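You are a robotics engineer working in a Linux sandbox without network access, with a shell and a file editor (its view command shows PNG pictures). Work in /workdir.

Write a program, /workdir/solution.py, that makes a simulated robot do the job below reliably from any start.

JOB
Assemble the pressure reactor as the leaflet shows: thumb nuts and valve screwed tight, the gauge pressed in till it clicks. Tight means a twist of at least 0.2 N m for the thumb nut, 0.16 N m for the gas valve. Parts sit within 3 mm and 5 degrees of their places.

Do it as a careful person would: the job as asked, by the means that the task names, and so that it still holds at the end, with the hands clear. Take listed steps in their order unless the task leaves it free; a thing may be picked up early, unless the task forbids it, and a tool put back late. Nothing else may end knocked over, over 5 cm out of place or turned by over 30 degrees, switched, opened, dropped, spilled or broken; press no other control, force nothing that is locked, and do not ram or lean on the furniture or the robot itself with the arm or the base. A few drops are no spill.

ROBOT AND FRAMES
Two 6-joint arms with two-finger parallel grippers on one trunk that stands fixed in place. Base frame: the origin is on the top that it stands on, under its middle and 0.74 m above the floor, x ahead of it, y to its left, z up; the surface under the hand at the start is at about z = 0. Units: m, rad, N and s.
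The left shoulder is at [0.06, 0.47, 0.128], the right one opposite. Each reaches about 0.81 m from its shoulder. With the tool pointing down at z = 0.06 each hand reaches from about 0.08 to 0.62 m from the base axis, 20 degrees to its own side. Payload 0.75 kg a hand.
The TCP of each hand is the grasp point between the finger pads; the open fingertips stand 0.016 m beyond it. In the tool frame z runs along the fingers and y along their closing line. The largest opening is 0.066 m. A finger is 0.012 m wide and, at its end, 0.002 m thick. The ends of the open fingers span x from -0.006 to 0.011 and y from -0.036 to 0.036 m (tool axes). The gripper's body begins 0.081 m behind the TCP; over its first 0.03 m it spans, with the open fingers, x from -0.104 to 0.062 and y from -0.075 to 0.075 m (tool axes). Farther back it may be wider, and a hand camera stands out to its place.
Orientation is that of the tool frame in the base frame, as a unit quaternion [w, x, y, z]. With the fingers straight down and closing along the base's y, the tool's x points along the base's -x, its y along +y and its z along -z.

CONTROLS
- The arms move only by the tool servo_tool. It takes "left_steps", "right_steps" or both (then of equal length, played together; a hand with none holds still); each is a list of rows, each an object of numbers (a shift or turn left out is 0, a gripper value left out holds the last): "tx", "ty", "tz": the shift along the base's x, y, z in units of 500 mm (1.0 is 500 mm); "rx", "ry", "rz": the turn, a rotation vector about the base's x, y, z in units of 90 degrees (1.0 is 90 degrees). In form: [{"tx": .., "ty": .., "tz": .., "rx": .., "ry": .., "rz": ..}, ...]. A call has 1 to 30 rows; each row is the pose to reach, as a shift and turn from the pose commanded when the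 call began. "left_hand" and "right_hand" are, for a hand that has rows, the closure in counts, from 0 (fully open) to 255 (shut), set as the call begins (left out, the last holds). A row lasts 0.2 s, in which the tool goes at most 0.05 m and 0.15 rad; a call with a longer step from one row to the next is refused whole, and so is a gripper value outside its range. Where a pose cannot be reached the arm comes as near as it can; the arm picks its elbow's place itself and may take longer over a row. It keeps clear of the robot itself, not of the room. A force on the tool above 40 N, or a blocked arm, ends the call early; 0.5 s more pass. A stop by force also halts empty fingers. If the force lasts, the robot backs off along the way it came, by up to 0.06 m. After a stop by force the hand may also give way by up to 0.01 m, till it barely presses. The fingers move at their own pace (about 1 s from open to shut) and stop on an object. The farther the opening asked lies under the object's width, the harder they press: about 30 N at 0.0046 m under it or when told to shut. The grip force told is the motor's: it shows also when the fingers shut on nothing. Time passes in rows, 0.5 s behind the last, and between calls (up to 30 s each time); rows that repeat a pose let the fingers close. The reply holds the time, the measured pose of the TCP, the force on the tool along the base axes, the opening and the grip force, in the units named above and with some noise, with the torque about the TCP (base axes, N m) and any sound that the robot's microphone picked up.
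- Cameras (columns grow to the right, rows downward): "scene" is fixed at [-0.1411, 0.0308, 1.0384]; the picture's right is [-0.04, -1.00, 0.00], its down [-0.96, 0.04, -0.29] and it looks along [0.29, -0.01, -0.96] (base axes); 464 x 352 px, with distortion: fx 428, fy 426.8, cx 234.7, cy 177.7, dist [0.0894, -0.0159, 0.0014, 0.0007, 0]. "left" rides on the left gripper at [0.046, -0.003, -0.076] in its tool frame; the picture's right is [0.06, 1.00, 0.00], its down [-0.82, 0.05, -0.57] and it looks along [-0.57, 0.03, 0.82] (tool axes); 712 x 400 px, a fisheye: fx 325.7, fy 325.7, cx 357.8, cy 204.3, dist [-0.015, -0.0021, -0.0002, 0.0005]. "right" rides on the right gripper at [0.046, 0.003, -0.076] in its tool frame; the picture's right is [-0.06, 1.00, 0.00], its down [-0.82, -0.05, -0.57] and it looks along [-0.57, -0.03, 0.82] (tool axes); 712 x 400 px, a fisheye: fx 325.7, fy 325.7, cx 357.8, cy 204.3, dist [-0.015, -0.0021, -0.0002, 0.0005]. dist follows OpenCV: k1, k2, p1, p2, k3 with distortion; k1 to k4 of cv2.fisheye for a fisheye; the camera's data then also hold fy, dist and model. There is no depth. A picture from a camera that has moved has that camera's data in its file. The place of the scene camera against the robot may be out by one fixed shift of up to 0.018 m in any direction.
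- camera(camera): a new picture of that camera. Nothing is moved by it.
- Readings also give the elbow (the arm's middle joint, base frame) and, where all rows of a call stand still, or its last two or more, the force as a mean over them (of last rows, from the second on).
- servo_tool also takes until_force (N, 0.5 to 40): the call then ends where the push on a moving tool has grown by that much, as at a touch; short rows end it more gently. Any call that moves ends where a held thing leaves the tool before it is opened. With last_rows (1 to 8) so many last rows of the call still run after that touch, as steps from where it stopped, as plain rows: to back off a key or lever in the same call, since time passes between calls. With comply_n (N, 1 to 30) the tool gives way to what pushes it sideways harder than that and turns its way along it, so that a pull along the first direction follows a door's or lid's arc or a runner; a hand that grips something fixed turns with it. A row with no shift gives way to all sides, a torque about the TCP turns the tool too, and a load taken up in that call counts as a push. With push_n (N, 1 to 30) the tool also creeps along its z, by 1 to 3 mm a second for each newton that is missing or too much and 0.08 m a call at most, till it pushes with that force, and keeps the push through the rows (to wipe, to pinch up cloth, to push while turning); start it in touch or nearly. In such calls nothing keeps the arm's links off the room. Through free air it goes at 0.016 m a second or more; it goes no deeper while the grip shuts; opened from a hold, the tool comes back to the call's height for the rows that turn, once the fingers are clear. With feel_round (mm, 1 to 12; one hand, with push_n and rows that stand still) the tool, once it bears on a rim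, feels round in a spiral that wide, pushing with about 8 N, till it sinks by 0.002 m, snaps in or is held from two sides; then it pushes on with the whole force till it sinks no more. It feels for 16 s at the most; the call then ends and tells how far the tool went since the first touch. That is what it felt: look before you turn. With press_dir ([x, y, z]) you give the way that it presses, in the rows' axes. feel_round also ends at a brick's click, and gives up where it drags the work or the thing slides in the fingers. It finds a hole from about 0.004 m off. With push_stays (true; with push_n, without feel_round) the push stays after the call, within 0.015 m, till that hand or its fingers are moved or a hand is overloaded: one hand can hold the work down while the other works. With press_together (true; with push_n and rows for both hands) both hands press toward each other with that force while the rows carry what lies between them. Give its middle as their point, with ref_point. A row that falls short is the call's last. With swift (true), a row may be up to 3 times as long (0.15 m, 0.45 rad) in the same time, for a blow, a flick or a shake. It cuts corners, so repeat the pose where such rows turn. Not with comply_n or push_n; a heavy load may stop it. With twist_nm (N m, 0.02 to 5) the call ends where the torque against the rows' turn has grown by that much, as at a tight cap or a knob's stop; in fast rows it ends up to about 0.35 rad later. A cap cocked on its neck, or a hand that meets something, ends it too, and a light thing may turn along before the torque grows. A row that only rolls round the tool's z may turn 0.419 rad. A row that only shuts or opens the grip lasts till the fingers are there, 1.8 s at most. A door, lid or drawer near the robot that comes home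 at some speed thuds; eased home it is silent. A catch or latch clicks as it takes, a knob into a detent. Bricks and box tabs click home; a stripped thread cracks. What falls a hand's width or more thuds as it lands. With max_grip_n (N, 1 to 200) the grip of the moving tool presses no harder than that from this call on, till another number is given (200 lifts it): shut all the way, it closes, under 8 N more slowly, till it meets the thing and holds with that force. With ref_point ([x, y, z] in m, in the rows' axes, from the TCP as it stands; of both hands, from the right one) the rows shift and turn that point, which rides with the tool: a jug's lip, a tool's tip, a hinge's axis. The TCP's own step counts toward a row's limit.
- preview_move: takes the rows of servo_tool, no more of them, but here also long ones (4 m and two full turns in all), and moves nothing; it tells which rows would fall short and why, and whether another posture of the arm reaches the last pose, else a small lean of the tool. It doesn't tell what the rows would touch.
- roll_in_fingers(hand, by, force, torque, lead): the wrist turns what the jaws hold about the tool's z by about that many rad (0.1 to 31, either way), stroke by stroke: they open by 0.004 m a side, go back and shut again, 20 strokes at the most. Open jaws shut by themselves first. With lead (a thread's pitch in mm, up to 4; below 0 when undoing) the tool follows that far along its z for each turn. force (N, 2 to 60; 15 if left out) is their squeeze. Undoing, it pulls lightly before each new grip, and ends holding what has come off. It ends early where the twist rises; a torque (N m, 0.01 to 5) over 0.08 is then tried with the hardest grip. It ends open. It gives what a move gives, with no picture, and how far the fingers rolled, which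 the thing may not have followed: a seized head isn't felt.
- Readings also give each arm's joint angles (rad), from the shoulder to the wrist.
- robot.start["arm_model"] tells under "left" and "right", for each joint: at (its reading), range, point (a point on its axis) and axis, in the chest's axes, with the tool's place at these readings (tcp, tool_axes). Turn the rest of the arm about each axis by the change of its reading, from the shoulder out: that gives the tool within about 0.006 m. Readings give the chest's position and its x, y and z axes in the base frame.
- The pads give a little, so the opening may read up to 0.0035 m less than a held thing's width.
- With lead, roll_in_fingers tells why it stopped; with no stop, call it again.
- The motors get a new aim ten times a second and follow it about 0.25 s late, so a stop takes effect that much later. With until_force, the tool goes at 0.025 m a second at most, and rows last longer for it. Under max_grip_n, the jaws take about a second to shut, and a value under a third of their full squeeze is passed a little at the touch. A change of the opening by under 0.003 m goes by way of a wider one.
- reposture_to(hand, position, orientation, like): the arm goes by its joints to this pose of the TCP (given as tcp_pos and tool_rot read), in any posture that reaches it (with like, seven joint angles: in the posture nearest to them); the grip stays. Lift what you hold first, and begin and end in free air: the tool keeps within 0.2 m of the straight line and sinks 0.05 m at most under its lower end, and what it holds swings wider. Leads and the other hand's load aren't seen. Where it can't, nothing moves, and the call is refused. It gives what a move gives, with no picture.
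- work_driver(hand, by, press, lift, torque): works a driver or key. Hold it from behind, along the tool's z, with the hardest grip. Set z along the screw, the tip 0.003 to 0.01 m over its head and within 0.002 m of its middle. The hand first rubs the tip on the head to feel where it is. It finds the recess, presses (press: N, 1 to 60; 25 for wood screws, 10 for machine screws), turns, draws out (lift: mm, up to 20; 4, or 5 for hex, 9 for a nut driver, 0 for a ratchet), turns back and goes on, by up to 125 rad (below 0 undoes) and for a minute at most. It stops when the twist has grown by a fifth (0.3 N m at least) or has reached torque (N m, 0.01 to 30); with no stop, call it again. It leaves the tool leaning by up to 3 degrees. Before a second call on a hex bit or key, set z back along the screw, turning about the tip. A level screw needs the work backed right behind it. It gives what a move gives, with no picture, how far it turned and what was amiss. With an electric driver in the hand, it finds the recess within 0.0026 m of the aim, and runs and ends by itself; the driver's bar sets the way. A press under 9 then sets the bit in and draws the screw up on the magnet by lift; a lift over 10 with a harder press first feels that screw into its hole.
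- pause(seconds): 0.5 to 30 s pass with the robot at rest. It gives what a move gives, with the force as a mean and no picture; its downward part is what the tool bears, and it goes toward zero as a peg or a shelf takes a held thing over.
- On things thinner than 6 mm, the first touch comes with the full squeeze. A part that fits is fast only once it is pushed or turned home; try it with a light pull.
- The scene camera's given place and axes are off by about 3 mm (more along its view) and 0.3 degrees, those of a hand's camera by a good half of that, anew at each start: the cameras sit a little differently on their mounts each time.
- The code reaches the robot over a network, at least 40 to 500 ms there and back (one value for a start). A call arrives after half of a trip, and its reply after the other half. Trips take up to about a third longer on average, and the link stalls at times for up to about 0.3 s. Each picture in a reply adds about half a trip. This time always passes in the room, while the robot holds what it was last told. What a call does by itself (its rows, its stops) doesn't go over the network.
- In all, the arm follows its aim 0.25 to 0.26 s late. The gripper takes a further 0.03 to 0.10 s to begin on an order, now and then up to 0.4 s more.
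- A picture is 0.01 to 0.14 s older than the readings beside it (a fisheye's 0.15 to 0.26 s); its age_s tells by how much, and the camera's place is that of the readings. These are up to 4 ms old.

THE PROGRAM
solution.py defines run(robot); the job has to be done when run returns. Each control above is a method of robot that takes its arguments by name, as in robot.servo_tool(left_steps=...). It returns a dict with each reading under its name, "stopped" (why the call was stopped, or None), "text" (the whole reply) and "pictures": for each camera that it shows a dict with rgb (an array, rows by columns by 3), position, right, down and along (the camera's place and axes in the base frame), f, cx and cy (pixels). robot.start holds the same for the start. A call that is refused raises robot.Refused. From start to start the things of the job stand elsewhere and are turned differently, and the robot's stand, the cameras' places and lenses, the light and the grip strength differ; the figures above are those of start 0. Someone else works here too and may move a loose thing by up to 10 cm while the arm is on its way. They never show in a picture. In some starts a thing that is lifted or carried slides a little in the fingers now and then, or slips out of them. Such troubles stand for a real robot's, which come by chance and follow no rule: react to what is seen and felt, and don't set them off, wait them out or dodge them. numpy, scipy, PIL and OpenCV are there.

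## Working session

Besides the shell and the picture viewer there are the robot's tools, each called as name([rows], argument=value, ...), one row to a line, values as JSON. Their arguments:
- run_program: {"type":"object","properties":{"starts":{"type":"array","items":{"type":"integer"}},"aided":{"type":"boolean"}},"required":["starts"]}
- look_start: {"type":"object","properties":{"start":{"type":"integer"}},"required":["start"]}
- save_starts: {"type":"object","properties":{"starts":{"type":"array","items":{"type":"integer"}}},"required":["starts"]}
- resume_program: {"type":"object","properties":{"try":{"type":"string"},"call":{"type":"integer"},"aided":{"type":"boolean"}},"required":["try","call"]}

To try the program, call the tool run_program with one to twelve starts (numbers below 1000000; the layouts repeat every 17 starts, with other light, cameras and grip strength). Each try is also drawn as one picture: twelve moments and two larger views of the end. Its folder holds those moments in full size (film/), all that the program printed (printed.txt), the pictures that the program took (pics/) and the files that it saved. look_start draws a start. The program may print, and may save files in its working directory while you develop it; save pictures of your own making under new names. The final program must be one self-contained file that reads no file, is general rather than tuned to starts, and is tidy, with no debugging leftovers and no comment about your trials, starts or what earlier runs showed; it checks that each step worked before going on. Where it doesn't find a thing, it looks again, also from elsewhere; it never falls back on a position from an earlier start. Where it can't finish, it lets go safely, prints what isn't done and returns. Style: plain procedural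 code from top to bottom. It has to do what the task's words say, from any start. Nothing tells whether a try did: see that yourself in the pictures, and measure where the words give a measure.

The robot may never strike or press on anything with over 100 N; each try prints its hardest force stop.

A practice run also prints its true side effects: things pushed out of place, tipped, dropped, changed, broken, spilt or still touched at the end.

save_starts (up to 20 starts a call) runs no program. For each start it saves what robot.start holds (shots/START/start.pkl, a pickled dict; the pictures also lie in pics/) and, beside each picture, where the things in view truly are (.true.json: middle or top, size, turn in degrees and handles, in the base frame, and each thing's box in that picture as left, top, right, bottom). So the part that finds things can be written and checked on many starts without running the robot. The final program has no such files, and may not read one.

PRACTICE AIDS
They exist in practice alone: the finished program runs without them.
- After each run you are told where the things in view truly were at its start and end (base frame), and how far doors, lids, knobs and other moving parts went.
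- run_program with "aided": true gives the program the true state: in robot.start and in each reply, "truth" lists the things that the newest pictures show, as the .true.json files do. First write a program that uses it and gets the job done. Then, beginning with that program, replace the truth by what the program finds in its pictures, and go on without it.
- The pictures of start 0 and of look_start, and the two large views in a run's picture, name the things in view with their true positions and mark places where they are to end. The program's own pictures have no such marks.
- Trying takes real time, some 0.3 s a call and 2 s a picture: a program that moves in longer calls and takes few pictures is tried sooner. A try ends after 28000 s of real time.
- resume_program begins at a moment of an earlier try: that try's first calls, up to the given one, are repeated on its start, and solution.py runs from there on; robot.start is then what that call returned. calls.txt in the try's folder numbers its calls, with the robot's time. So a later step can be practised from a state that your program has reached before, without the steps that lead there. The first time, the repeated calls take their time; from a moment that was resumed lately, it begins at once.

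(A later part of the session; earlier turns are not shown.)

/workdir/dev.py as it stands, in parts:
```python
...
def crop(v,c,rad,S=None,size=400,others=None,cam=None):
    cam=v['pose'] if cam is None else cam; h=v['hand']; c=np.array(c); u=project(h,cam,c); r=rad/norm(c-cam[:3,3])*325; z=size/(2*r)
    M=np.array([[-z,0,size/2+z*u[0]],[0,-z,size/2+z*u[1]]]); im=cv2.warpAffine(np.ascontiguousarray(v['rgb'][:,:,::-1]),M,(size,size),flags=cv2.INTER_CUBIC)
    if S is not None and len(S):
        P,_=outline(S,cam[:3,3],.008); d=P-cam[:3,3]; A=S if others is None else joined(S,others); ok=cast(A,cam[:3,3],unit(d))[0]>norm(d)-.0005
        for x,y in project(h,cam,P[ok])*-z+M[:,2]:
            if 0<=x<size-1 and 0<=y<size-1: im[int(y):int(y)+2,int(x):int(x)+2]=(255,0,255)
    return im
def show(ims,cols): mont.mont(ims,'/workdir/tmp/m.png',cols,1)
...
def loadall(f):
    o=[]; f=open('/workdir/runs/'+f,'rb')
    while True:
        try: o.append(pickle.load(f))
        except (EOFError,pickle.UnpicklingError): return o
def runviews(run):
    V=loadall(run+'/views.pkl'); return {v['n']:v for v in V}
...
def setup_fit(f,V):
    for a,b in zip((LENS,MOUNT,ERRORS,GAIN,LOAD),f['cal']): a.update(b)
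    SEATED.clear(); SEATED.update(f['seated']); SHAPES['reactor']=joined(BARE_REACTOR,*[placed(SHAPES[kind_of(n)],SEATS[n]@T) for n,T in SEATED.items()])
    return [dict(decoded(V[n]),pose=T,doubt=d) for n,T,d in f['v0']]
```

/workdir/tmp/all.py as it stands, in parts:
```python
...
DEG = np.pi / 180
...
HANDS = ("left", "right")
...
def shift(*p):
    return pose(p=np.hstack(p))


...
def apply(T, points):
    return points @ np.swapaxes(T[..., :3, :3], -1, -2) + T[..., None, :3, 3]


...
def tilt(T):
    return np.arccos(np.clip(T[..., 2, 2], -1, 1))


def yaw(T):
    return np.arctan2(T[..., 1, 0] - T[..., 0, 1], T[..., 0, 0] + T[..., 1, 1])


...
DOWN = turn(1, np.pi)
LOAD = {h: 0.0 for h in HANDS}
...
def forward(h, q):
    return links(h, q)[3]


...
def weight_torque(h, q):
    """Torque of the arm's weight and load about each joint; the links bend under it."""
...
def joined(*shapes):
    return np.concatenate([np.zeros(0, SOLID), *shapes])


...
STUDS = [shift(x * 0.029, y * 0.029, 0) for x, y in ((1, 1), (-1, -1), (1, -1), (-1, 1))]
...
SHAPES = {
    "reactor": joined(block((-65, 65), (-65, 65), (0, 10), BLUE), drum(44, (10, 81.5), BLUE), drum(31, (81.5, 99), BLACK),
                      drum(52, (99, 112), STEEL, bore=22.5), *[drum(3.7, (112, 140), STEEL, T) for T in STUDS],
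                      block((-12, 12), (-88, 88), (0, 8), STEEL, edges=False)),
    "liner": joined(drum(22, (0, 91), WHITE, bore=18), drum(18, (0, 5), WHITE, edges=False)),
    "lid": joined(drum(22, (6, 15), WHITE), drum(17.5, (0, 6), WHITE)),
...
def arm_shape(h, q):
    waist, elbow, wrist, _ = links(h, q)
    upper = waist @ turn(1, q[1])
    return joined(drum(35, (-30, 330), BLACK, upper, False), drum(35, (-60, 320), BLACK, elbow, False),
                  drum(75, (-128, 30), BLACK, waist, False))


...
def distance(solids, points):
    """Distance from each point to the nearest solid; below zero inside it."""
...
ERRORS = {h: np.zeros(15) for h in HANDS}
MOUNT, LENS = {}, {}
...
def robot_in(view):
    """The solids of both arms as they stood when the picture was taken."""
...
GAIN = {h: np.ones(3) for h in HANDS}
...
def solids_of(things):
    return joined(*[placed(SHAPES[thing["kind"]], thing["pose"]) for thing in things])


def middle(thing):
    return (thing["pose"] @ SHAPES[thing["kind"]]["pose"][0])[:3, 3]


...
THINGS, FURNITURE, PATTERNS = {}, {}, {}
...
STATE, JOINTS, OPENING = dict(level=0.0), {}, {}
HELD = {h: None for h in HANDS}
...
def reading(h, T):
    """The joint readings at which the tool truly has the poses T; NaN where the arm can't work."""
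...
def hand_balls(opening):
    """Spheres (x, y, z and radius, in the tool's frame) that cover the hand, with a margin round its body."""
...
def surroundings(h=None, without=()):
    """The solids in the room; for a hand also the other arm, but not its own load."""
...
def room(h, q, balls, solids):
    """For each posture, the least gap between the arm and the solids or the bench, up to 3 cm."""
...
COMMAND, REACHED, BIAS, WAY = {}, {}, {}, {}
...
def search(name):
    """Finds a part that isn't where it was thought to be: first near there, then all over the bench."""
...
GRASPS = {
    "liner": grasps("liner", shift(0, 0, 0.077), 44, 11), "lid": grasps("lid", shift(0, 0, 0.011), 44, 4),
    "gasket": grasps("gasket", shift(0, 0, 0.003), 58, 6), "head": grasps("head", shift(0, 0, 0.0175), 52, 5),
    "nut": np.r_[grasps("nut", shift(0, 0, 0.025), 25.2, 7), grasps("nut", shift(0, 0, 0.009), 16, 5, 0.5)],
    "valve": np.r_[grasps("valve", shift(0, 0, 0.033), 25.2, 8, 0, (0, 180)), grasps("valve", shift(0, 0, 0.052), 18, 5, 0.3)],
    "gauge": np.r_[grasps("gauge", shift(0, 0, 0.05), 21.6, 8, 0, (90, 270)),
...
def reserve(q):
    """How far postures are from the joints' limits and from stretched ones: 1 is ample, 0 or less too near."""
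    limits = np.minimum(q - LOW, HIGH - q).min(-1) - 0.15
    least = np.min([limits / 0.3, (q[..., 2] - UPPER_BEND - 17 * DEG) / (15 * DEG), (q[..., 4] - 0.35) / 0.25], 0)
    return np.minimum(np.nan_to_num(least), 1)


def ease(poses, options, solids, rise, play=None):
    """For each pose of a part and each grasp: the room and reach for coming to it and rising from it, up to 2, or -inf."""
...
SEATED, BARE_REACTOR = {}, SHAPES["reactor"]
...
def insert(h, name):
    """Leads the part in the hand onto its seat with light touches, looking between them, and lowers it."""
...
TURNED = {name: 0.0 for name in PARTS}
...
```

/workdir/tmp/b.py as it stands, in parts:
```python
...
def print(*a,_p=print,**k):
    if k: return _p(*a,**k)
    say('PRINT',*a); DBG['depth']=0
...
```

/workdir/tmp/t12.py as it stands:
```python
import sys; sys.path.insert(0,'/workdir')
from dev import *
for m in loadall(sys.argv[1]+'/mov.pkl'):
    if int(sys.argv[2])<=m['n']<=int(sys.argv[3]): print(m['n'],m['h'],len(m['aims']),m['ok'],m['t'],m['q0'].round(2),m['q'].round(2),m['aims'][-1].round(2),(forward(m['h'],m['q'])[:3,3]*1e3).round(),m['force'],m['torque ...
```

```bash
cd /workdir && cat > tmp/t15.py <<'E'
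import sys; sys.path.insert(0,'/workdir')
from dev import *
for run in sys.argv[1:]:
    print(run)
    for m in loadall(run+'/mov.pkl'):
        if m['load']>.5:
            h=m['h']; LOAD[h]=m['load']; t=weight_torque(h,m['q']); lag=(m['q']-m['aims'][-1])[1]/DEG
            if abs(t[1])>9.8 and lag>3.3 and m['n']<260: print(m['n'],'T %.2f lag %.2f dq %.2f'%(t[1],lag,(m['q']-m['q0'])[1]/DEG),m['q'].round(2),m['force'],end='\n')
E
python3 tmp/t15.py 032_start122 036_start127 036_start128 036_start131 032_start120 | head -50;  python3 tmp/t15.py 036_start129 | head -8
```

```text
032_start122
172 T 10.85 lag 4.73 dq -0.14 [1.   0.61 0.87 0.26 1.31 2.54] [6.1, -7.8, -5.0]
179 T 10.90 lag 4.69 dq -0.02 [1.   0.62 0.88 0.25 1.3  2.55] [2.7, -5.2, -7.6]
180 T 10.90 lag 4.75 dq -0.03 [1.   0.62 0.88 0.26 1.3  2.55] [4.6, -7.4, -6.0]
183 T 10.89 lag 5.67 dq -0.14 [1.   0.61 0.93 0.26 1.25 2.53] [7.1, -10.6, -5.6]
184 T 10.90 lag 6.06 dq -0.09 [1.   0.61 0.93 0.26 1.25 2.53] [3.6, -6.9, -9.8]
185 T 10.88 lag 6.39 dq -0.04 [1.   0.61 0.93 0.26 1.25 2.54] [6.0, -8.7, -8.3]
186 T 10.89 lag 6.61 dq -0.07 [1.   0.61 0.93 0.26 1.25 2.53] [7.1, -10.0, -6.6]
187 T 10.89 lag 6.81 dq -0.01 [1.   0.61 0.93 0.26 1.25 2.54] [6.4, -10.7, -7.7]
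188 T 10.88 lag 6.96 dq -0.07 [1.   0.61 0.96 0.26 1.22 2.53] [8.3, -14.7, -5.9]
189 T 10.87 lag 6.09 dq -0.09 [1.   0.61 0.99 0.27 1.2  2.52] [7.7, -11.8, -4.5]
036_start127
176 T 10.21 lag 3.70 dq -1.26 [ 1.2   0.6   0.86 -0.2   1.65 -1.98] [3.6, -8.2, -4.5]
182 T 10.16 lag 3.44 dq -0.54 [ 1.2   0.58  0.92 -0.19  1.59 -1.96] [3.2, -8.2, -3.5]
036_start128
186 T 10.22 lag 4.29 dq -0.31 [ 1.19  0.6   0.87 -0.17  1.63 -1.9 ] [3.7, -9.1, -4.8]
193 T 10.14 lag 4.32 dq -0.60 [ 1.19  0.58  0.93 -0.17  1.59 -1.89] [3.0, -8.1, -5.0]
196 T 10.11 lag 3.96 dq -0.57 [ 1.19  0.57  0.95 -0.18  1.56 -1.88] [3.5, -7.9, -5.1]
197 T 10.11 lag 3.32 dq -0.10 [ 1.19  0.57  0.96 -0.18  1.56 -1.87] [2.3, -6.1, -4.2]
036_start131
175 T 10.00 lag 4.22 dq -1.65 [ 1.22  0.57  0.89 -0.02  1.69 -0.4 ] [2.6, -8.8, -4.5]
190 T 10.09 lag 4.23 dq -0.06 [ 1.22  0.6   0.96 -0.02  1.62 -0.38] [2.8, -9.3, -5.4]
191 T 10.08 lag 4.24 dq -0.35 [ 1.22  0.59  0.97 -0.02  1.61 -0.39] [1.8, -5.8, -5.0]
192 T 10.05 lag 4.07 dq -0.40 [ 1.22  0.58  0.99 -0.02  1.59 -0.39] [2.1, -6.1, -4.6]
032_start120
156 T 10.17 lag 4.27 dq -0.84 [ 1.18  0.59  0.86 -0.14  1.65 -1.99] [3.7, -8.7, -4.9]
163 T 10.10 lag 4.22 dq -0.49 [ 1.18  0.57  0.92 -0.14  1.6  -1.99] [3.5, -8.7, -3.8]
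166 T 10.07 lag 4.20 dq -0.42 [ 1.18  0.56  0.95 -0.15  1.57 -1.98] [4.1, -9.4, -4.3]
167 T 10.04 lag 3.82 dq -0.50 [ 1.18  0.55  0.99 -0.15  1.54 -1.97] [1.3, -5.2, -5.0]
171 T 10.02 lag 3.48 dq -0.87 [ 1.18  0.55  0.96 -0.14  1.57 -1.98] [2.9, -7.1, -5.7]
173 T 10.07 lag 4.07 dq -0.32 [ 1.18  0.56  0.95 -0.14  1.57 -1.98] [1.0, -2.5, -7.2]
174 T 10.03 lag 3.59 dq -0.61 [ 1.18  0.55  0.99 -0.15  1.53 -1.97] [4.0, -8.5, -3.9]
177 T 10.11 lag 4.22 dq 0.10 [ 1.18  0.57  0.94 -0.14  1.57 -1.98] [0.3, 0.0, -9.4]
178 T 10.05 lag 3.74 dq -0.63 [ 1.19  0.56  0.95 -0.15  1.57 -1.98] [2.4, -8.2, -4.9]
181 T 10.07 lag 3.72 dq -0.63 [ 1.19  0.56  0.98 -0.15  1.54 -1.98] [3.4, -7.1, -3.2]
190 T 10.13 lag 3.64 dq -0.49 [ 1.19  0.57  0.95 -0.15  1.57 -1.97] [3.3, -7.9, -4.7]
192 T 10.16 lag 3.95 dq -0.01 [ 1.19  0.58  0.91 -0.15  1.6  -1.97] [3.2, -7.1, -5.2]
193 T 10.16 lag 4.04 dq -0.02 [ 1.19  0.58  0.91 -0.15  1.6  -1.97] [3.0, -9.4, -3.3]
194 T 10.11 lag 3.64 dq -0.68 [ 1.19  0.57  0.95 -0.15  1.57 -1.96] [4.2, -8.5, -3.0]
197 T 10.18 lag 4.04 dq -0.10 [ 1.18  0.59  0.9  -0.15  1.6  -1.98] [-0.2, 0.5, -8.7]
198 T 10.15 lag 3.70 dq -0.50 [ 1.18  0.58  0.93 -0.15  1.58 -1.97] [2.7, -8.1, -2.0]
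207 T 10.03 lag 3.99 dq -2.32 [ 1.18  0.55  0.96 -0.14  1.56 -1.98] [3.5, -8.4, -4.7]
210 T 10.04 lag 3.99 dq 0.03 [ 1.17  0.55  0.96 -0.13  1.56 -1.98] [0.4, -2.1, -8.0]
211 T 10.02 lag 3.63 dq -0.51 [ 1.18  0.54  0.97 -0.14  1.55 -1.98] [3.5, -7.8, -4.7]
215 T 10.10 lag 4.26 dq -0.19 [ 1.18  0.57  0.95 -0.14  1.57 -1.98] [1.4, -4.5, -7.1]
216 T 10.10 lag 4.21 dq -0.13 [ 1.18  0.56  0.95 -0.14  1.57 -1.99] [2.2, -3.7, -8.1]
217 T 10.06 lag 3.80 dq -0.52 [ 1.18  0.55  0.96 -0.14  1.56 -1.98] [3.7, -8.2, -4.4]
219 T 10.09 lag 4.14 dq -0.32 [ 1.18  0.56  0.97 -0.14  1.54 -1.98] [3.1, -7.3, -4.6]
221 T 10.07 lag 3.96 dq -0.42 [ 1.18  0.56  0.96 -0.14  1.56 -1.99] [3.3, -9.0, -5.0]
222 T 10.04 lag 3.47 dq -0.49 [ 1.17  0.55  0.99 -0.14  1.53 -1.98] [2.6, -5.5, -5.4]
036_start129
185 T 11.58 lag 5.91 dq -0.24 [1.32 0.75 0.95 0.07 1.04 0.03] [0.5, 4.1, -10.9]
186 T 11.27 lag 35.74 dq -0.85 [ 1.27  0.74  1.06  0.11  1.05 -0.07] [-2.9, -7.2, -4.9]
188 T 11.26 lag 36.10 dq -0.11 [ 1.27  0.74  1.06  0.12  1.05 -0.06] [-0.1, -0.4, 0.9]
191 T 11.54 lag 4.82 dq -0.06 [1.32 0.74 0.98 0.07 1.02 0.02] [0.2, 2.1, -8.2]
210 T 11.57 lag 6.34 dq -0.25 [1.33 0.74 0.99 0.05 0.99 0.03] [2.5, 6.2, -9.5]
211 T 11.54 lag 35.95 dq -0.07 [1.32 0.74 1.   0.06 0.98 0.02] [-0.6, -5.5, -6.7]
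213 T 11.49 lag 36.01 dq -0.03 [1.32 0.74 1.02 0.06 0.99 0.02] [-0.8, -6.0, -7.3]
```

```bash
cd /workdir && grep -h "out of reach" runs/0*/log.txt runs/0*/printed.txt | cut -c1-210 | head; cat > tmp/t16.py <<'E'
import sys; sys.path.insert(0,'/workdir')
from dev import *
def gaps(h,q,o=.06):
    B=hand_balls(o); A=arm_shape(h,q); P=apply(forward(h,q),B[:,:3])
    g=[distance(A[k:k+1],P)-B[:,3] for k in (0,2)]
    return [(round(x.min()*1e3),(B[x.argmin(),:3]*1e3).round().tolist()) for x in g]
for q in ([.97,-.39,2.55,.17,1.18,.71],[.98,-.37,2.57,.18,1.14,.72],[1,-.27,2.66,.21,.96,.7],[1.23,-.39,2.56,.19,1.16,.83],[1.24,-.35,2.61,.21,1.05,.82],[1.26,-.28,2.66,.23,.94,.81]): print(q,gaps('left',np.array(q)))
R=[]
for d in sorted(glob.glob('/workdir/runs/03*/mov.pkl')):
    run=d.split('/')[-2]
    for m in loadall(run+'/mov.pkl'):
        if m['ok']:
            q=m['aims'][-1]
            if q[2]>2.1 or q[4]>1.7:
                g=gaps(m['h'],q); R.append((min(g[0][0],g[1][0]),run,m['n'],m['h'],q.round(2).tolist(),g))
R.sort(key=lambda r:r[0])
for r in R[:12]: print(r)
E
python3 tmp/t16.py
```

```text
188 TEXT ['left hand out of reach, approached as far as the arm can: row 1 (row 1: joint 6 at its end (1 is at the shoulder); short by 0.004 m and 0.017 rad)'] ['stopped', 'text', 'time', 'truth', 'pictures']
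191 TEXT ['left hand out of reach, approached as far as the arm can: row 3 (row 3: joint 6 at its end (1 is at the shoulder); short by 0.007 m and 0.017 rad)'] ['stopped', 'text', 'time', 'truth', 'pictures']
194 TEXT ['left hand out of reach, approached as far as the arm can: row 1 (row 1: joint 6 at its end (1 is at the shoulder); short by 0.004 m and 0.017 rad)'] ['stopped', 'text', 'time', 'truth', 'pictures']
197 TEXT ['left hand out of reach, approached as far as the arm can: row 1 (row 1: joint 6 at its end (1 is at the shoulder); short by 0.004 m and 0.017 rad)'] ['stopped', 'text', 'time', 'truth', 'pictures']
329 TEXT ['left hand out of reach, approached as far as the arm can: row 3 (row 3: the arm would meet the other arm; short by 0.009 m and 0.017 rad)'] ['stopped', 'text', 'time', 'truth', 'pictures']
363 spin -2.3 [-0.7  2.2 -3. ] [  1.1  -0.4 111.8] [255.7 121.3 162.3] [-0.9, 1.3, 1.0] [0.07, -0.02, -0.01] 0.0347 1.8 ['left hand out of reach, approached as far as the arm can: row 6 (row 6: joint 6 at its e
475 grip left 114 0.0362 0.0 [268.8 113.7 166.2] [0.5, 1.1, -1.5] 584.3 ["left hand out of reach, approached as far as the arm can: row 1 (row 1: the arm can't take that pose from this posture; short by 0.0 m a
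97 t212 c165 TEXT servo_tool ["left hand out of reach, approached as far as the arm can: row 2 (row 2: the arm would meet the robot's body; short by 0.009 m and 0.0 rad)"]
99 t221 c168 TEXT servo_tool ["left hand out of reach, approached as far as the arm can: row 3 (row 3: the arm would meet the robot's body; short by 0.003 m and 0.0 rad)"]
[0.97, -0.39, 2.55, 0.17, 1.18, 0.71] [(64, [11.0, 56.0, -94.0]), (20, [11.0, 56.0, -94.0])]
[0.98, -0.37, 2.57, 0.18, 1.14, 0.72] [(59, [11.0, 56.0, -94.0]), (18, [11.0, 56.0, -94.0])]
[1, -0.27, 2.66, 0.21, 0.96, 0.7] [(43, [11.0, 56.0, -94.0]), (9, [11.0, 56.0, -94.0])]
[1.23, -0.39, 2.56, 0.19, 1.16, 0.83] [(58, [11.0, 56.0, -94.0]), (15, [11.0, 56.0, -94.0])]
[1.24, -0.35, 2.61, 0.21, 1.05, 0.82] [(50, [11.0, 56.0, -94.0]), (12, [11.0, 56.0, -94.0])]
[1.26, -0.28, 2.66, 0.23, 0.94, 0.81] [(41, [11.0, 56.0, -94.0]), (8, [11.0, 56.0, -94.0])]
(11, '036_start128', 101, 'left', [1.24, -0.35, 2.61, 0.21, 1.05, 0.82], [(48, [11.0, 56.0, -94.0]), (11, [11.0, 56.0, -94.0])])
(14, '036_start128', 96, 'left', [1.27, -0.4, 2.56, 0.18, 1.15, 0.89], [(58, [11.0, 56.0, -94.0]), (14, [11.0, 56.0, -94.0])])
(14, '036_start128', 98, 'left', [1.22, -0.41, 2.56, 0.2, 1.16, 0.82], [(58, [11.0, 56.0, -94.0]), (14, [11.0, 56.0, -94.0])])
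(18, '036_start127', 99, 'left', [0.98, -0.37, 2.57, 0.18, 1.14, 0.72], [(59, [11.0, 56.0, -94.0]), (18, [11.0, 56.0, -94.0])])
(18, '036_start128', 95, 'left', [1.25, -0.39, 2.56, 0.19, 1.16, 0.77], [(61, [11.0, 56.0, -94.0]), (18, [11.0, 56.0, -94.0])])
(20, '036_start127', 96, 'left', [0.97, -0.4, 2.55, 0.17, 1.17, 0.71], [(64, [11.0, 56.0, -94.0]), (20, [11.0, 56.0, -94.0])])
(21, '036_start127', 95, 'left', [0.98, -0.39, 2.55, 0.17, 1.18, 0.7], [(65, [11.0, 56.0, -94.0]), (21, [11.0, 56.0, -94.0])])
(24, '036_start127', 94, 'left', [0.99, -0.39, 2.54, 0.16, 1.18, 0.67], [(67, [18.0, 42.0, -45.0]), (24, [11.0, 56.0, -94.0])])
(25, '036_start128', 110, 'left', [1.57, -0.21, 2.6, -0.07, 1.01, -0.24], [(65, [46.0, 0.0, -98.0]), (25, [52.0, 0.0, -125.0])])
(25, '036_start128', 111, 'left', [1.57, -0.21, 2.6, -0.06, 1.0, -0.24], [(64, [46.0, 0.0, -98.0]), (25, [52.0, 0.0, -125.0])])
(25, '036_start128', 112, 'left', [1.57, -0.21, 2.6, -0.06, 1.0, -0.24], [(64, [46.0, 0.0, -98.0]), (25, [52.0, 0.0, -125.0])])
(27, '036_start127', 105, 'left', [1.12, -0.21, 2.6, 0.1, 1.01, 0.35], [(67, [46.0, 0.0, -98.0]), (27, [52.0, 0.0, -125.0])])
```

```bash
cd /workdir && awk '$1>=225 && $1<=360' runs/036_start130/log.txt | grep -v "PRINT\|fit#\|CHECKP\|travel" | sed 's/ t[0-9]* c[0-9]* / /; s/TRUE [a-z]* nut//; s/yaw [-0-9.]* //; s/  */ /g' | cut -c1-150 | awk 'NR<=48 || NR>=108' | head -100
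```

```text
225 INSPECT first nut [ 0.7 0.4 134.3] tilt 1.6 yaw 32.6
225 STEP g ('first nut',) True
225 PUT_ON second nut
225 PLAN second nut right w 25.2 open 34.2 slant 48 at [316.1 -50.4 14.5] relay None
225 PICK second nut
232 settle right 1 [-0.1 -0.8 0.1] [-0. -0.2 0.1] [-2.9, -2.4, 0.1]
235 settle right 3 [0.5 0.7 0.2] [-0. 0. -0.] [-0.8, 0.8, 0.5]
236 grip right 24.5 25.2 32.7 True
237 glide right [-0.3 -0.2 -5. ] [0.0, -1.2, -3.4] 24.6 
237 INSERT right second nut
240 settle right 2 [ 0.5 0.2 -1.4] [-0.1 0.1 -0.2] seat [ 0.5 0.2 154.6] tilt 0.2 [0.0, 2.4, -0.4]
245 MEASURE second nut seat [ -0.2 -2.2 156.5] tilt 3.8
247 settle right 2 [ 0.6 0.2 -1. ] [-0. -0.1 -0.2] seat [ 0.6 0.1 146. ] tilt 0.1 [1.5, 4.0, -0.4]
249 MEASURE second nut seat [ -0.1 0.6 145.6] tilt 0.8
250 nudge seat [ 0.2 -0.4 145. ] tilt 0.5 [0.2, 4.3, -0.8] [0.208, 0.009, 0.161] tilt 2 z [0.145, 0.177]
251 nudge seat [ -0.2 0. 142.6] tilt 0.6 [0.9, 2.4, 0.0] [0.208, 0.01, 0.158] tilt 2 z [0.142, 0.174]
252 nudge seat [ -0.2 -0.9 140.4] tilt 0.6 [0.3, 2.3, 1.4] [0.208, 0.009, 0.156] tilt 2 z [0.14, 0.172]
253 nudge seat [ -0.4 -1.3 139.9] tilt 0.5 [-0.8, -0.4, -1.0] [0.208, 0.008, 0.156] tilt 2 z [0.139, 0.172]
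254 nudge seat [ -0.4 -1.5 139.1] tilt 0.2 [-0.9, -1.0, 0.3] [0.208, 0.008, 0.155] tilt 1 z [0.139, 0.171]
255 nudge seat [ -0.2 -0.7 139. ] tilt 0.4 [-0.5, -1.8, 0.7] [0.208, 0.009, 0.155] tilt 2 z [0.139, 0.171]
256 nudge seat [ 0.3 0.2 138.9] tilt 0.6 [-0.1, -4.0, 2.6] [0.209, 0.01, 0.155] tilt 2 z [0.138, 0.171]
257 nudge seat [ 0.7 1. 139. ] tilt 0.8 [0.0, -2.0, 4.9] [0.209, 0.011, 0.154] tilt 1 z [0.139, 0.17]
258 glide right [ 1.5 -1.7 -4.2] seat [ 2.2 -1.1 145.8] tilt 0.6 [0.7, 0.1, -3.8] 24.6 
259 settle right 1 [-0.2 -0.7 0. ] [ 0.1 -0.3 0. ] seat [ -0.2 -0.6 147. ] tilt 0.3 [0.3, 0.2, -2.2]
261 MEASURE second nut seat [ -0.6 -0.8 147.3] tilt 0.6
262 nudge seat [ -0.2 1.2 149.8] tilt 0.8 [0.4, 1.9, 0.4] [0.208, 0.011, 0.165] tilt 1 z [0.149, 0.181]
263 nudge seat [ -0.4 1.2 149.4] tilt 0.8 [-0.9, 2.1, 0.2] [0.208, 0.011, 0.165] tilt 1 z [0.149, 0.181]
264 nudge seat [ -0.3 1. 149.1] tilt 0.7 [1.1, 0.0, 0.0] [0.208, 0.01, 0.164] tilt 1 z [0.149, 0.18]
265 glide right [ 0.1 -0.4 -1. ] seat [ -0.3 0.5 148.9] tilt 0.6 [-0.1, 0.9, -3.4] 24.6 
265 settle right 0 [-0.3 0.5 2. ] [0.5 0.4 0.1] seat [ -0.3 0.5 148.9] tilt 0.6 [-0.1, 0.9, -3.4]
267 MEASURE second nut seat [ -0.6 0.1 149. ] tilt 1.3
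268 nudge seat [ 0.1 1. 150.6] tilt 0.7 [-0.2, 1.2, 0.6] [0.209, 0.011, 0.166] tilt 1 z [0.15, 0.182]
269 nudge seat [ -0.3 0.1 149.1] tilt 0.7 [0.1, 1.5, 0.6] [0.209, 0.01, 0.164] tilt 1 z [0.148, 0.18]
270 nudge seat [ -0.2 -1.3 146.9] tilt 0.8 [0.7, 0.1, -1.2] [0.208, 0.009, 0.162] tilt 1 z [0.146, 0.178]
271 nudge seat [ -0.2 -1. 145.6] tilt 0.9 [0.9, -1.6, -0.5] [0.208, 0.009, 0.161] tilt 1 z [0.145, 0.177]
272 nudge seat [ -0.8 0.1 145.7] tilt 0.7 [-0.8, 0.5, 1.0] [0.208, 0.01, 0.161] tilt 1 z [0.145, 0.177]
273 nudge seat [ -0.1 -0.7 144. ] tilt 0.5 [0.0, 1.2, 0.8] [0.208, 0.009, 0.159] tilt 1 z [0.144, 0.175]
274 nudge seat [ 0.5 -0. 142.1] tilt 0.3 [0.2, 1.2, 1.7] [0.209, 0.01, 0.157] tilt 1 z [0.141, 0.173]
275 nudge seat [ 0.2 -0.4 140.3] tilt 0.3 [0.4, 0.9, 1.3] [0.209, 0.01, 0.156] tilt 1 z [0.14, 0.171]
276 nudge seat [ 0. -0.3 139.4] tilt 0.2 [0.5, 1.0, 2.8] [0.209, 0.01, 0.155] tilt 1 z [0.139, 0.171]
277 nudge seat [ 0. 0.2 139.3] tilt 0.1 [-0.7, 0.9, 4.2] [0.209, 0.01, 0.155] tilt 2 z [0.139, 0.171]
278 glide right [ 0.5 -0.7 -3.9] seat [ 0.4 -0.7 146. ] tilt 0.4 [-0.6, -0.2, -3.5] 24.6 
278 settle right 0 [ 0.4 -0.6 -1. ] [-0.4 0. 0. ] seat [ 0.4 -0.7 146. ] tilt 0.4 [-0.6, -0.2, -3.5]
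280 MEASURE second nut seat [ 0.9 -0.2 146. ] tilt 0.4
281 nudge seat [ 0.1 0.9 147.4] tilt 0.4 [-0.4, 0.7, -0.1] [0.208, 0.01, 0.163] tilt 1 z [0.147, 0.179]
282 nudge seat [ 0.7 1.8 147.6] tilt 0.6 [-0.6, 1.4, 0.4] [0.209, 0.011, 0.163] tilt 1 z [0.147, 0.179]
283 nudge seat [ 0.5 0.7 145.5] tilt 0.5 [-0.6, 1.1, 0.6] [0.209, 0.01, 0.161] tilt 1 z [0.145, 0.177]
284 nudge seat [ -0.3 -0.2 143.7] tilt 0.3 [-0.3, -1.7, -1.1] [0.208, 0.009, 0.159] tilt 1 z [0.143, 0.175]
```

```bash
cd /workdir && awk '$1>=240 && $1<=360' runs/036_start130/log.txt | grep "MEASURE\|fit#\|travel\|INSPECT\|TEXT" | sed 's/ t[0-9]* c[0-9]* / /; s/  */ /g' | cut -c1-190 | awk 'NR<=10 || NR>=26' ; awk '$1>=300 && $1<=346' runs/036_start130/log.txt | grep "nudge\|glide" | sed 's/ t[0-9]* c[0-9]* / /; s/TRUE [a-z]* nut//; s/yaw [-0-9.]* //; s/  */ /g' | cut -c1-150 | tail -26
```

```text
241 travel left [176.7 67.6 200.9] [-0.6 -0.1 0.8]
243 travel left [299.2 58.4 218.4] [ 1.3 1.2 -0.5]
245 fit#60 [66, 67, 68] reactor m0.70 n1096 d[-0.5 -1. 1.9] r[0.3 0.3 1. ] e[0.2 0.2 0.2]
245 fit#61 [66, 67, 68] nut m0.80 n236 d[0.1 0. 0.7] r[-1.7 3.1 -0.7] e[0.1 0.1 0.1]
245 fit#62 [66, 67, 68] reactor m0.67 n1097 d[-0.6 0.5 0.2] r[0.3 0.2 0.4] e[0.2 0.2 0.1] nut m0.77 n239 d[-0. -0.2 0.2] r[-1.2 -0.8 -0.6] e[0.1 0.1 0.1]
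245 MEASURE second nut seat [ -0.2 -2.2 156.5] tilt 3.8
249 fit#63 [69, 70] reactor m0.72 n711 d[-0.4 -1.1 1.6] r[0.2 0.4 1.2] e[0.2 0.2 0.1]
249 fit#64 [69, 70] nut m0.78 n160 d[ 0.2 0.4 -0.8] r[ 2.3 -0.2 -2.2] e[0.1 0.1 0.1]
249 fit#65 [69, 70] reactor m0.69 n710 d[-0.6 0.4 0.1] r[0.3 0.3 0.5] e[0.2 0.2 0.1] nut m0.71 n169 d[-0.1 -0.3 0.1] r[-1.6 0.7 0.8] e[0.1 0.1 0.2]
249 MEASURE second nut seat [ -0.1 0.6 145.6] tilt 0.8
288 MEASURE second nut seat [ 0.1 -0.6 145.2] tilt 0.5
295 travel left [298.7 56. 217.5] [-0.4 -0.7 0.4]
297 travel left [191.3 82.8 182.2] [-1.3 1.4 -1.2]
299 fit#78 [79, 80, 81] reactor m0.71 n1089 d[-0.2 -1.4 1.7] r[0.1 0.3 0.9] e[0.2 0.2 0.1]
299 fit#79 [79, 80, 81] nut m0.79 n240 d[0.1 0.1 0.2] r[ 0.4 -1.1 -5.3] e[0.1 0.1 0.1]
299 fit#80 [79, 80, 81] reactor m0.68 n1088 d[-0.2 0.4 0.2] r[0.3 0. 0.3] e[0.2 0.2 0.1] nut m0.75 n242 d[-0.1 -0.2 0.1] r[-0.7 0. -2.7] e[0.1 0.1 0.1]
299 MEASURE second nut seat [ 1.4 0.3 149.5] tilt 0.8
310 fit#81 [82, 83] reactor m0.69 n726 d[-0.4 -1.2 1.5] r[0.2 0.4 0.8] e[0.2 0.2 0.1]
310 fit#82 [82, 83] nut m0.78 n171 d[ 0.2 -0.1 -0.3] r[-1.6 -2.4 1.6] e[0.1 0.1 0.1]
310 fit#83 [82, 83] reactor m0.67 n726 d[ 0.1 -0. 0.2] r[ 0.1 -0.1 -0.1] e[0.2 0.2 0.1] nut m0.73 n172 d[-0.2 -0.1 0.2] r[-0.3 0.8 -0.1] e[0.1 0.1 0.1]
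310 MEASURE second nut seat [ 1.1 -1.7 147.6] tilt 2.4
318 fit#84 [84, 85] reactor m0.69 n735 d[-0.5 -1.2 1.6] r[0.2 0.4 0.8] e[0.2 0.2 0.1]
318 fit#85 [84, 85] nut m0.75 n170 d[ 0.1 -0.1 0.4] r[0.1 0.7 1. ] e[0.1 0.1 0.1]
318 fit#86 [84, 85] reactor m0.67 n738 d[-0. 0.3 -0. ] r[ 0.2 -0. 0.2] e[0.2 0.2 0.1] nut m0.72 n171 d[-0.1 0.1 -0.2] r[ 0. -0.1 -0.1] e[0.1 0.1 0.1]
318 MEASURE second nut seat [ 0.6 -0.1 146.7] tilt 0.6
333 fit#87 [86, 87] reactor m0.73 n977 d[-0.7 -1.8 2.8] r[ 0.1 0.1 -0.1] e[0.1 0.1 0.1]
333 fit#88 [86, 87] nut m0.79 n192 d[-0.2 -0. 0.2] r[-0.6 -0.5 8.9] e[0.1 0.1 0.1]
333 fit#89 [86, 87] nut m0.78 n192 d[-0.3 -0.1 -5.8] r[ 0. -0.6 8.7] e[0.1 0.1 0.1]
333 INSPECT second nut [ 0. -0.3 134.2] tilt 0.8 yaw 39.4
334 travel left [171.1 308.9 267.5] [ 1. -1.1 -2.5]
336 travel right [ 114. -212.6 61.8] [ 0.9 -1.7 -0.7]
337 fit#90 [88] nut m0.78 n102 d[0.2 1.8 1.9] r[ 9.8 3. -0.7] e[0.9 0.2 0.5]
338 travel right [ 20.5 -231.1 55.7] [-0.9 0.7 -0.9]
339 fit#91 [88, 89] nut m0.73 n217 d[-1.7 0. -0.7] r[ 8.1 -2.6 0.6] e[0.1 0.1 0.1]
345 TEXT servo_tool ['stopped in row 1 (right hand): the force on the tool passed its limit at 42 N (the readings are from after the stop); the commanded pose is now the measured one']
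349 travel right [ 113.2 -235.8 64.1] [ 0.2 -0.1 0.3]
350 fit#92 [90] nut m0.79 n105 d[ 1.3 -0.1 0. ] r[-9.5 -0.3 -0.2] e[0.8 0.2 0.5]
351 travel right [ 19.5 -222. 54.5] [ 0.1 -1.1 -0.2]
352 fit#93 [90, 91] nut m0.70 n214 d[-1.2 0.4 -0.7] r[-9.6 2.6 1. ] e[0.1 0.1 0.1]
300 nudge seat [ 1.4 1.3 152.1] tilt 1.7 [0.3, 4.8, -0.5] [0.208, 0.011, 0.167] tilt 1 z [0.151, 0.183]
301 nudge seat [ 0.6 0.3 150.3] tilt 1.1 [-0.3, 4.8, -1.4] [0.208, 0.01, 0.165] tilt 1 z [0.15, 0.181]
302 nudge seat [ 1.7 -0.6 149. ] tilt 0.9 [0.4, 4.8, -1.1] [0.209, 0.009, 0.164] tilt 1 z [0.148, 0.18]
303 nudge seat [ 0.6 -0.8 147.2] tilt 0.4 [0.0, 5.0, -1.3] [0.208, 0.009, 0.163] tilt 1 z [0.147, 0.178]
304 nudge seat [ 0.9 -0.4 145.8] tilt 0.7 [-0.2, 1.9, -0.2] [0.208, 0.009, 0.161] tilt 1 z [0.145, 0.177]
305 nudge seat [ 1.3 -0.8 144.9] tilt 0.5 [-1.1, 1.0, 0.1] [0.209, 0.009, 0.16] tilt 1 z [0.144, 0.176]
306 nudge seat [ 1.2 0. 145.4] tilt 0.7 [0.3, 1.3, 1.3] [0.208, 0.009, 0.161] tilt 1 z [0.145, 0.177]
307 glide right [ 0.8 -1.7 -4.5] seat [ 2.1 -2. 145.4] tilt 0.5 [0.8, 0.3, -3.2] 24.6 
311 nudge seat [ 0.3 -0.1 149. ] tilt 0.8 [-1.5, -1.9, -0.9] [0.207, 0.011, 0.164] tilt 2 z [0.148, 0.18]
312 nudge seat [ -0.5 0.6 149.2] tilt 0.4 [-1.9, -3.3, -0.7] [0.206, 0.011, 0.165] tilt 3 z [0.148, 0.181]
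313 nudge seat [ -0.9 1.7 149.9] tilt 0.3 [0.5, -1.9, -1.1] [0.206, 0.012, 0.165] tilt 3 z [0.149, 0.182]
314 glide right [ 0.6 -0. 0. ] seat [ -0.3 1.6 150. ] tilt 0.2 [-0.3, -1.8, -0.7] 24.6 
319 nudge seat [ -0.2 -0.9 144.5] tilt 0.6 [-0.7, 1.9, 1.1] [0.207, 0.01, 0.159] tilt 3 z [0.143, 0.176]
320 nudge seat [ -0.5 -0.8 143.7] tilt 0.5 [-0.2, 0.3, 1.1] [0.207, 0.01, 0.158] tilt 3 z [0.142, 0.175]
321 nudge seat [ -1.7 -1. 141.3] tilt 0.8 [-0.2, 1.3, 0.7] [0.206, 0.01, 0.156] tilt 3 z [0.14, 0.173]
322 nudge seat [ -1.8 -0.3 140. ] tilt 0.6 [1.0, -0.1, 1.0] [0.205, 0.01, 0.155] tilt 3 z [0.138, 0.171]
323 nudge seat [ -1.4 -0.7 138.4] tilt 0.5 [0.3, -0.1, 0.7] [0.206, 0.01, 0.153] tilt 3 z [0.137, 0.169]
324 nudge seat [ -1.2 -0.7 136.2] tilt 0.3 [-0.9, 2.1, 0.6] [0.206, 0.01, 0.151] tilt 4 z [0.135, 0.167]
325 nudge seat [ -1.7 -0. 135.6] tilt 0.2 [-4.0, -1.7, 5.8] [0.206, 0.011, 0.15] tilt 0 z [0.134, 0.165]
326 nudge seat [ -1.9 0.1 135.5] tilt 0.2 [-0.6, 2.8, 8.7] [0.206, 0.011, 0.15] tilt 0 z [0.134, 0.165]
327 nudge seat [ -1.8 0.1 135.6] tilt 0.2 [-2.4, 2.0, 7.3] [0.206, 0.011, 0.15] tilt 0 z [0.134, 0.165]
328 nudge seat [ -1.8 0.1 135.4] tilt 0.2 [-6.5, -1.0, 10.3] [0.206, 0.011, 0.15] tilt 0 z [0.134, 0.165]
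331 glide right [-0.1 0.3 -2.4] [1.3, 4.7, -0.3] 36.9 
345 SETBACK in nudge the right hand met something
```

```bash
cd /workdir && awk '$1>=333 && $1<=358' runs/036_start130/log.txt | grep "PLAN\|settle\|grip" | cut -c1-170;  python3 tmp/t12.py 036_start130 340 346 | cut -c1-210; python3 - <<'E'
import sys; sys.path.insert(0,'/workdir')
from dev import *
run='036_start130'; F=loadall(run+'/fits.pkl'); V=runviews(run); ims=[]
f=F[62]; W=setup_fit(f,V)
for v,T in zip(W,f['v1']):
    v['pose']=T; r=f['t1'][0]; c=(r['pose']@STUDS[1])[:3,3]+[0,0,.15]
    ims.append(crop(v,c,.045,solids_of(f['t1']),420,joined(solids_of(f['others']),robot_in(v))))
show(ims,3)
E
```

```text
333 t558 c236 PLAN third nut right w 25.2 open 41.2 slant 48 at [  55.  -227.4   13. ] relay None
340 t578 c237   settle right 1 [-0.5  0.1 -0.8] [-0.1  0.2  0.1]  [-0.5, 1.0, 1.9]
346 t585 c239 PLAN third nut right w 25.2 open 41.2 slant 48 at [  53.5 -225.6   14.2] relay None
353 t602 c241   settle right 1 [ 0.1 -0.3 -0.7] [-0.   0.2 -0.1]  [2.2, -3.0, 0.1]
340 right 2 True 578.3 [ 2.22  0.01  2.37 -0.64  1.2  -0.38] [ 2.32  0.01  2.44 -0.74  1.18 -0.15] [ 2.32  0.    2.45 -0.75  1.19 -0.15] [  18. -241.   52.] [-0.5, 1.0, 1.9] [-0.03, -0.06, -0.05]
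341 right 5 True 580.0 [ 2.32  0.01  2.44 -0.74  1.18 -0.15] [ 2.21  0.09  2.5  -0.86  1.04 -0.08] [ 2.2   0.09  2.51 -0.87  1.04 -0.08] [  47. -231.   22.] [-7.8, -3.3, 12.1] [-0.32, -0.03, -0.19]
342 right 1 True 580.7 [ 2.21  0.09  2.5  -0.86  1.04 -0.08] [ 2.21  0.09  2.5  -0.86  1.04 -0.08] [ 2.19  0.09  2.51 -0.88  1.03 -0.08] [  47. -231.   22.] [-11.6, -6.6, 20.0] [-0.54, -0.01, -0.34]
343 right 1 True 581.5 [ 2.21  0.09  2.5  -0.86  1.04 -0.08] [ 2.21  0.09  2.5  -0.87  1.04 -0.08] [ 2.19  0.1   2.51 -0.88  1.03 -0.08] [  47. -231.   22.] [-14.5, -11.9, 26.0] [-0.77, 0.03, -0.44]
344 right 1 True 582.3 [ 2.21  0.09  2.5  -0.87  1.04 -0.08] [ 2.21  0.09  2.5  -0.87  1.04 -0.08] [ 2.18  0.1   2.51 -0.88  1.02 -0.07] [  47. -231.   22.] [-16.7, -12.6, 31.7] [-0.88, 0.04, -0.51]
345 right 1 False 583.2 [ 2.21  0.09  2.5  -0.87  1.04 -0.08] [ 2.21  0.09  2.51 -0.87  1.04 -0.09] [ 2.18  0.11  2.51 -0.89  1.02 -0.07] [  47. -231.   22.] [-1.6, -2.7, 6.1] [-0.17, 0.07, -0.01]
```

View /workdir/tmp/m.png

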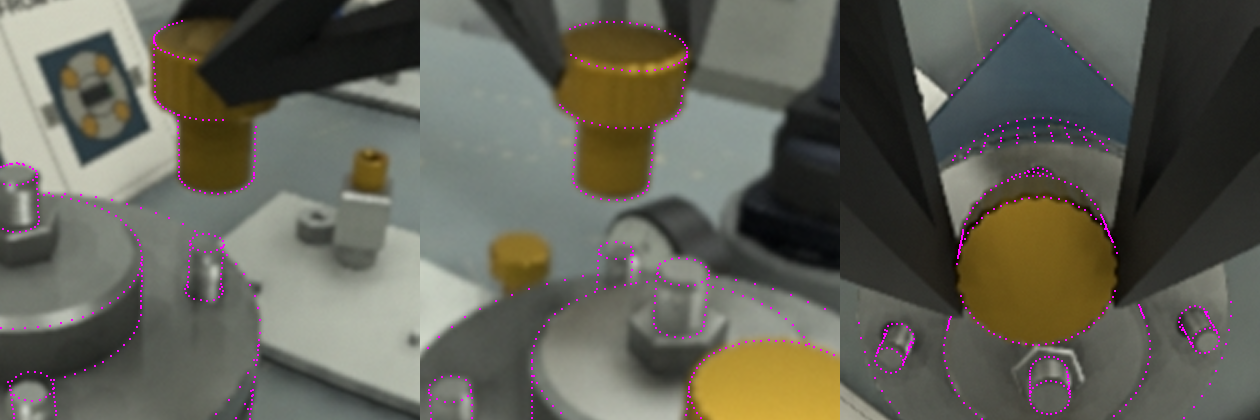

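```bash
cd /workdir && cat > tmp/t17.py <<'E'
import re,sys,numpy as np,glob
REACT={0:(.235,-.06),6:(.235,-.06),14:(.235,-.06),1:(.285,-.01),5:(.285,-.01),8:(.285,-.01),9:(.285,-.01),2:(.285,.09),4:(.285,.09),3:(.335,-.06),13:(.335,-.06),7:(.285,-.06),10:(.285,-.06),11:(.235,.04),12:(.235,-.01),16:(.235,-.01),15:(.335,-.01)}
OFF={'first nut':(29,29),'second nut':(-29,-29),'third nut':(29,-29),'fourth nut':(-29,29)}
ALL={}
for f in sorted(glob.glob('/workdir/runs/%s*/log.txt'%sys.argv[1])):
    s=int(f.split('start')[1].split('/')[0]); out={}; cur=None
    for l in open(f):
        m=re.search(r'MEASURE ((?:\w+ )?\w+) seat',l)
        if m: cur=[]; out.setdefault(m[1],[]).append(cur); name=m[1]
        if 'glide' in l: cur=None
        m=re.search(r'nudge seat \[(.*?)\] tilt (\S+) .*TRUE .*? \[(.*?)\] yaw (\S+) tilt (\S+) z \[(\S+),',l)
        if m and cur is not None:
            e=np.array(m[1].split(),float); t=np.array(m[3].split(','),float)*1e3; c=np.array(REACT[s%17])*1e3+OFF.get(name,(0,0))
            if name=='valve': a=np.radians(float(m[4])); t[:2]-=8*np.array([np.cos(a),np.sin(a)])
            if len(cur)<4: cur.append([*(t[:2]-c-e[:2]),float(m[6])*1e3-e[2],float(m[5])])
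    for n,v in out.items():
        v=[np.mean(x,0) for x in v if x]; ALL.setdefault(n.split()[-1],[]).append((len(v),*(v[0] if v else [np.nan]*4)))
        if len(sys.argv)>2: print(s,n,*[x.round(1) for x in v[:4]])
for k,v in ALL.items():
    v=np.array(v); print(k,'probes',v[:,0].astype(int).tolist(),'lateral',np.hypot(v[:,1],v[:,2]).round(1).tolist(),'z',np.nanmean(v[:,3]).round(1),'tilt',np.nanmean(v[:,4]).round(1))
E
python3 tmp/t17.py 036
```

```text
liner probes [2, 1, 1, 1, 1, 1] lateral [0.2, 0.6, 0.6, 0.3, 0.9, 0.1] z -1.8 tilt 0.5
lid probes [1, 1, 1, 1, 1] lateral [0.6, 0.3, 0.6, 0.2, 0.4] z -0.9 tilt 1.7
gasket probes [1, 1, 1, 1, 1] lateral [0.4, 0.4, 0.3, 0.5, 0.4] z -1.1 tilt 0.4
head probes [1, 1, 1, 1] lateral [0.3, 0.3, 1.1, 1.6] z -0.5 tilt 0.6
nut probes [1, 1, 1, 1, 2, 1, 2, 1, 1, 8, 1, 1, 1, 1, 1] lateral [0.4, 0.4, 1.4, 0.8, 0.8, 1.1, 0.7, 0.2, 0.7, 2.5, 0.1, 1.0, 0.5, 0.8, 0.4] z -1.3 tilt 1.5
valve probes [1, 1, 1] lateral [0.9, 1.3, 0.7] z -0.5 tilt 0.9
```

```bash
cd /workdir && awk '$1>=316 && $1<=329' runs/036_start131/log.txt | grep -v "PRINT\|fit#\|CHECKP" | cut -c1-170 | head -20; cat >> dev.py <<'E'
def state(run,k=-1):
    c=loadall(run+'/ck.pkl'); c=c[k] if isinstance(k,int) else [x for x in c if k in str(x['tag'])][-1]
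    for key in 'THINGS FURNITURE SEATED LENS MOUNT ERRORS GAIN LOAD HELD COMMAND REACHED BIAS WAY TURNED'.split(): globals()[key].clear(); globals()[key].update(c[key])
    STATE.update(reactor=c['anchor'],level=c['level']); SHAPES['reactor']=c['shape']; JOINTS.update(c['REACHED']); OPENING.update(left=.066,right=.066); return c
E
python3 - <<'E'
import sys; sys.path.insert(0,'/workdir')
from dev import *
c=state('036_start131','fourth nut'); 
for n,t in THINGS.items(): print(n,(middle(t)*1e3).round(),round(tilt(t['pose'])/DEG),round(yaw(t['pose'])/DEG))
t=THINGS['fourth nut']; O=GRASPS['nut']; picks=ease(t['pose'][None],O,surroundings(),.05)[0]; print(np.isfinite(picks).sum())
for h in HANDS:
    o=O[O['hand']==h]; T=t['pose']@o['tool']; q=reading(h,np.array([T,T@shift(0,0,-.02),T@shift(0,0,-.045),shift(.05*Z)@T])); r=reserve(q).min(0)
    g=np.array([[room(h,q[j,k:k+1],hand_balls(o['opening'][k]),surroundings())[0] for j in range(3)] if r[k]>-1 and not np.isnan(q[:,k]).any() else [-1]*3 for k in range(len(o))])
    for k in np.argsort(-g.min(1))[:6]: print(h,(g[k]*1e3).round(1),round(r[k],2),o['width'][k],o['opening'][k],round(tilt(T[k]@DOWN)/DEG),T[k][:3,2].round(2),q[0,k].round(2))
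E
```

```text
316 t633 c240 INSPECT third nut [ -0.1  -0.7 134.2] tilt 2.1 yaw 29.1
316 t633 c240 STEP g ('third nut',) True
316 t633 c240 PUT_ON fourth nut
316 t633 c242 PLAN fourth nut right w 25.2 open 41.2 slant 24 at [317.5 -55.4  26. ] relay None
316 t633 c242 PICK fourth nut
317 t640 c242   travel left [170.7 309.5 270. ] [ 0.7 -0.5  0.1]
319 t646 c242   travel right [ 311.3 -105.    69.4] [3.6 1.9 1.5]
320 t646 c243 SETBACK in pick the nut isn't where it was
321 t648 c243 PUT_ON fourth nut
321 t648 c243 SEARCH fourth nut
322 t650 c243   travel right [ 294.3 -157.8  141. ] [ 1.6  0.8 -1.3]
324 t656 c243   travel right [386.8 -52.4 170.5] [-1.5  0.2  4.9]
327 t665 c244   travel right [ 190.6 -130.1  184.4] [ 0.3  1.9 -0.4]
328 t665 c245 find nut (array([338. ,  -5.3,  26.5]), 1, 0.71)
328 t665 c249 SETBACK in plan the fourth nut can't be grasped where it is
329 t672 c249 PUT_ON fourth nut
329 t672 c253 SETBACK in plan the fourth nut can't be grasped where it is
reactor [235. -11.   7.] 0 0
leaflet [462. -93. 135.] 3 0
first board [ 199. -234.    6.] 0 -6
second board [177. 181.   7.] 0 5
stand [113. 176.  21.] 1 -5
valve [ 52. -67.  32.] 1 68
gauge [306. 134.  20.] 109 50
fourth nut [338.  -5.  27.] 1 -4
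0
left [ 0.5  6.4 13.7] 1.0 0.0252 0.0342 47 [-0.06 -0.73 -0.68] [ 0.83  0.51  1.75  1.17  0.61 -1.78]
left [-0.3  5.5 12.9] 1.0 0.0252 0.0412 47 [-0.06 -0.73 -0.68] [ 0.84  0.52  1.74  1.18  0.61 -1.78]
left [-0.7  5.8 13.9] 1.0 0.0252 0.0342 23 [-0.14 -0.37 -0.92] [0.91 0.63 1.34 0.39 1.   1.91]
left [-1.6  5.5 12.8] 1.0 0.0252 0.0412 23 [-0.14 -0.37 -0.92] [0.91 0.63 1.34 0.39 0.99 1.91]
left [-2.   7.1 13.5] 1.0 0.0252 0.0342 23 [-0.23 -0.32 -0.92] [ 0.89  0.7   1.22  0.41  1.16 -1.47]
left [-2.1  8.1 20.4] 1.0 0.0252 0.0342 35 [-0.05 -0.57 -0.82] [0.89 0.52 1.62 0.68 0.67 1.86]
right [ 0.1  5.9 13.1] 0.98 0.0252 0.0342 61 [ 0.06  0.87 -0.49] [ 0.83  0.51  1.95  1.92  0.63 -2.35]
right [-0.2  7.2 14.6] 1.0 0.0252 0.0342 37 [-0.12  0.59 -0.8 ] [ 0.86  0.53  1.61  0.77  0.73 -1.4 ]
right [-0.3  5.6 13. ] 1.0 0.0252 0.0342 37 [-0.12  0.59 -0.8 ] [0.86 0.53 1.61 0.77 0.73 1.74]
right [-0.4  8.3 16.4] 1.0 0.0252 0.0342 25 [-0.18  0.38 -0.91] [ 0.89  0.62  1.36  0.45  1.01 -1.31]
right [-0.7  5.1 12.3] 0.97 0.0252 0.0412 61 [ 0.06  0.87 -0.49] [ 0.83  0.51  1.95  1.92  0.63 -2.35]
right [-1.1  4.8 12.2] 1.0 0.0252 0.0412 37 [-0.12  0.59 -0.8 ] [0.86 0.54 1.61 0.77 0.73 1.74]
```

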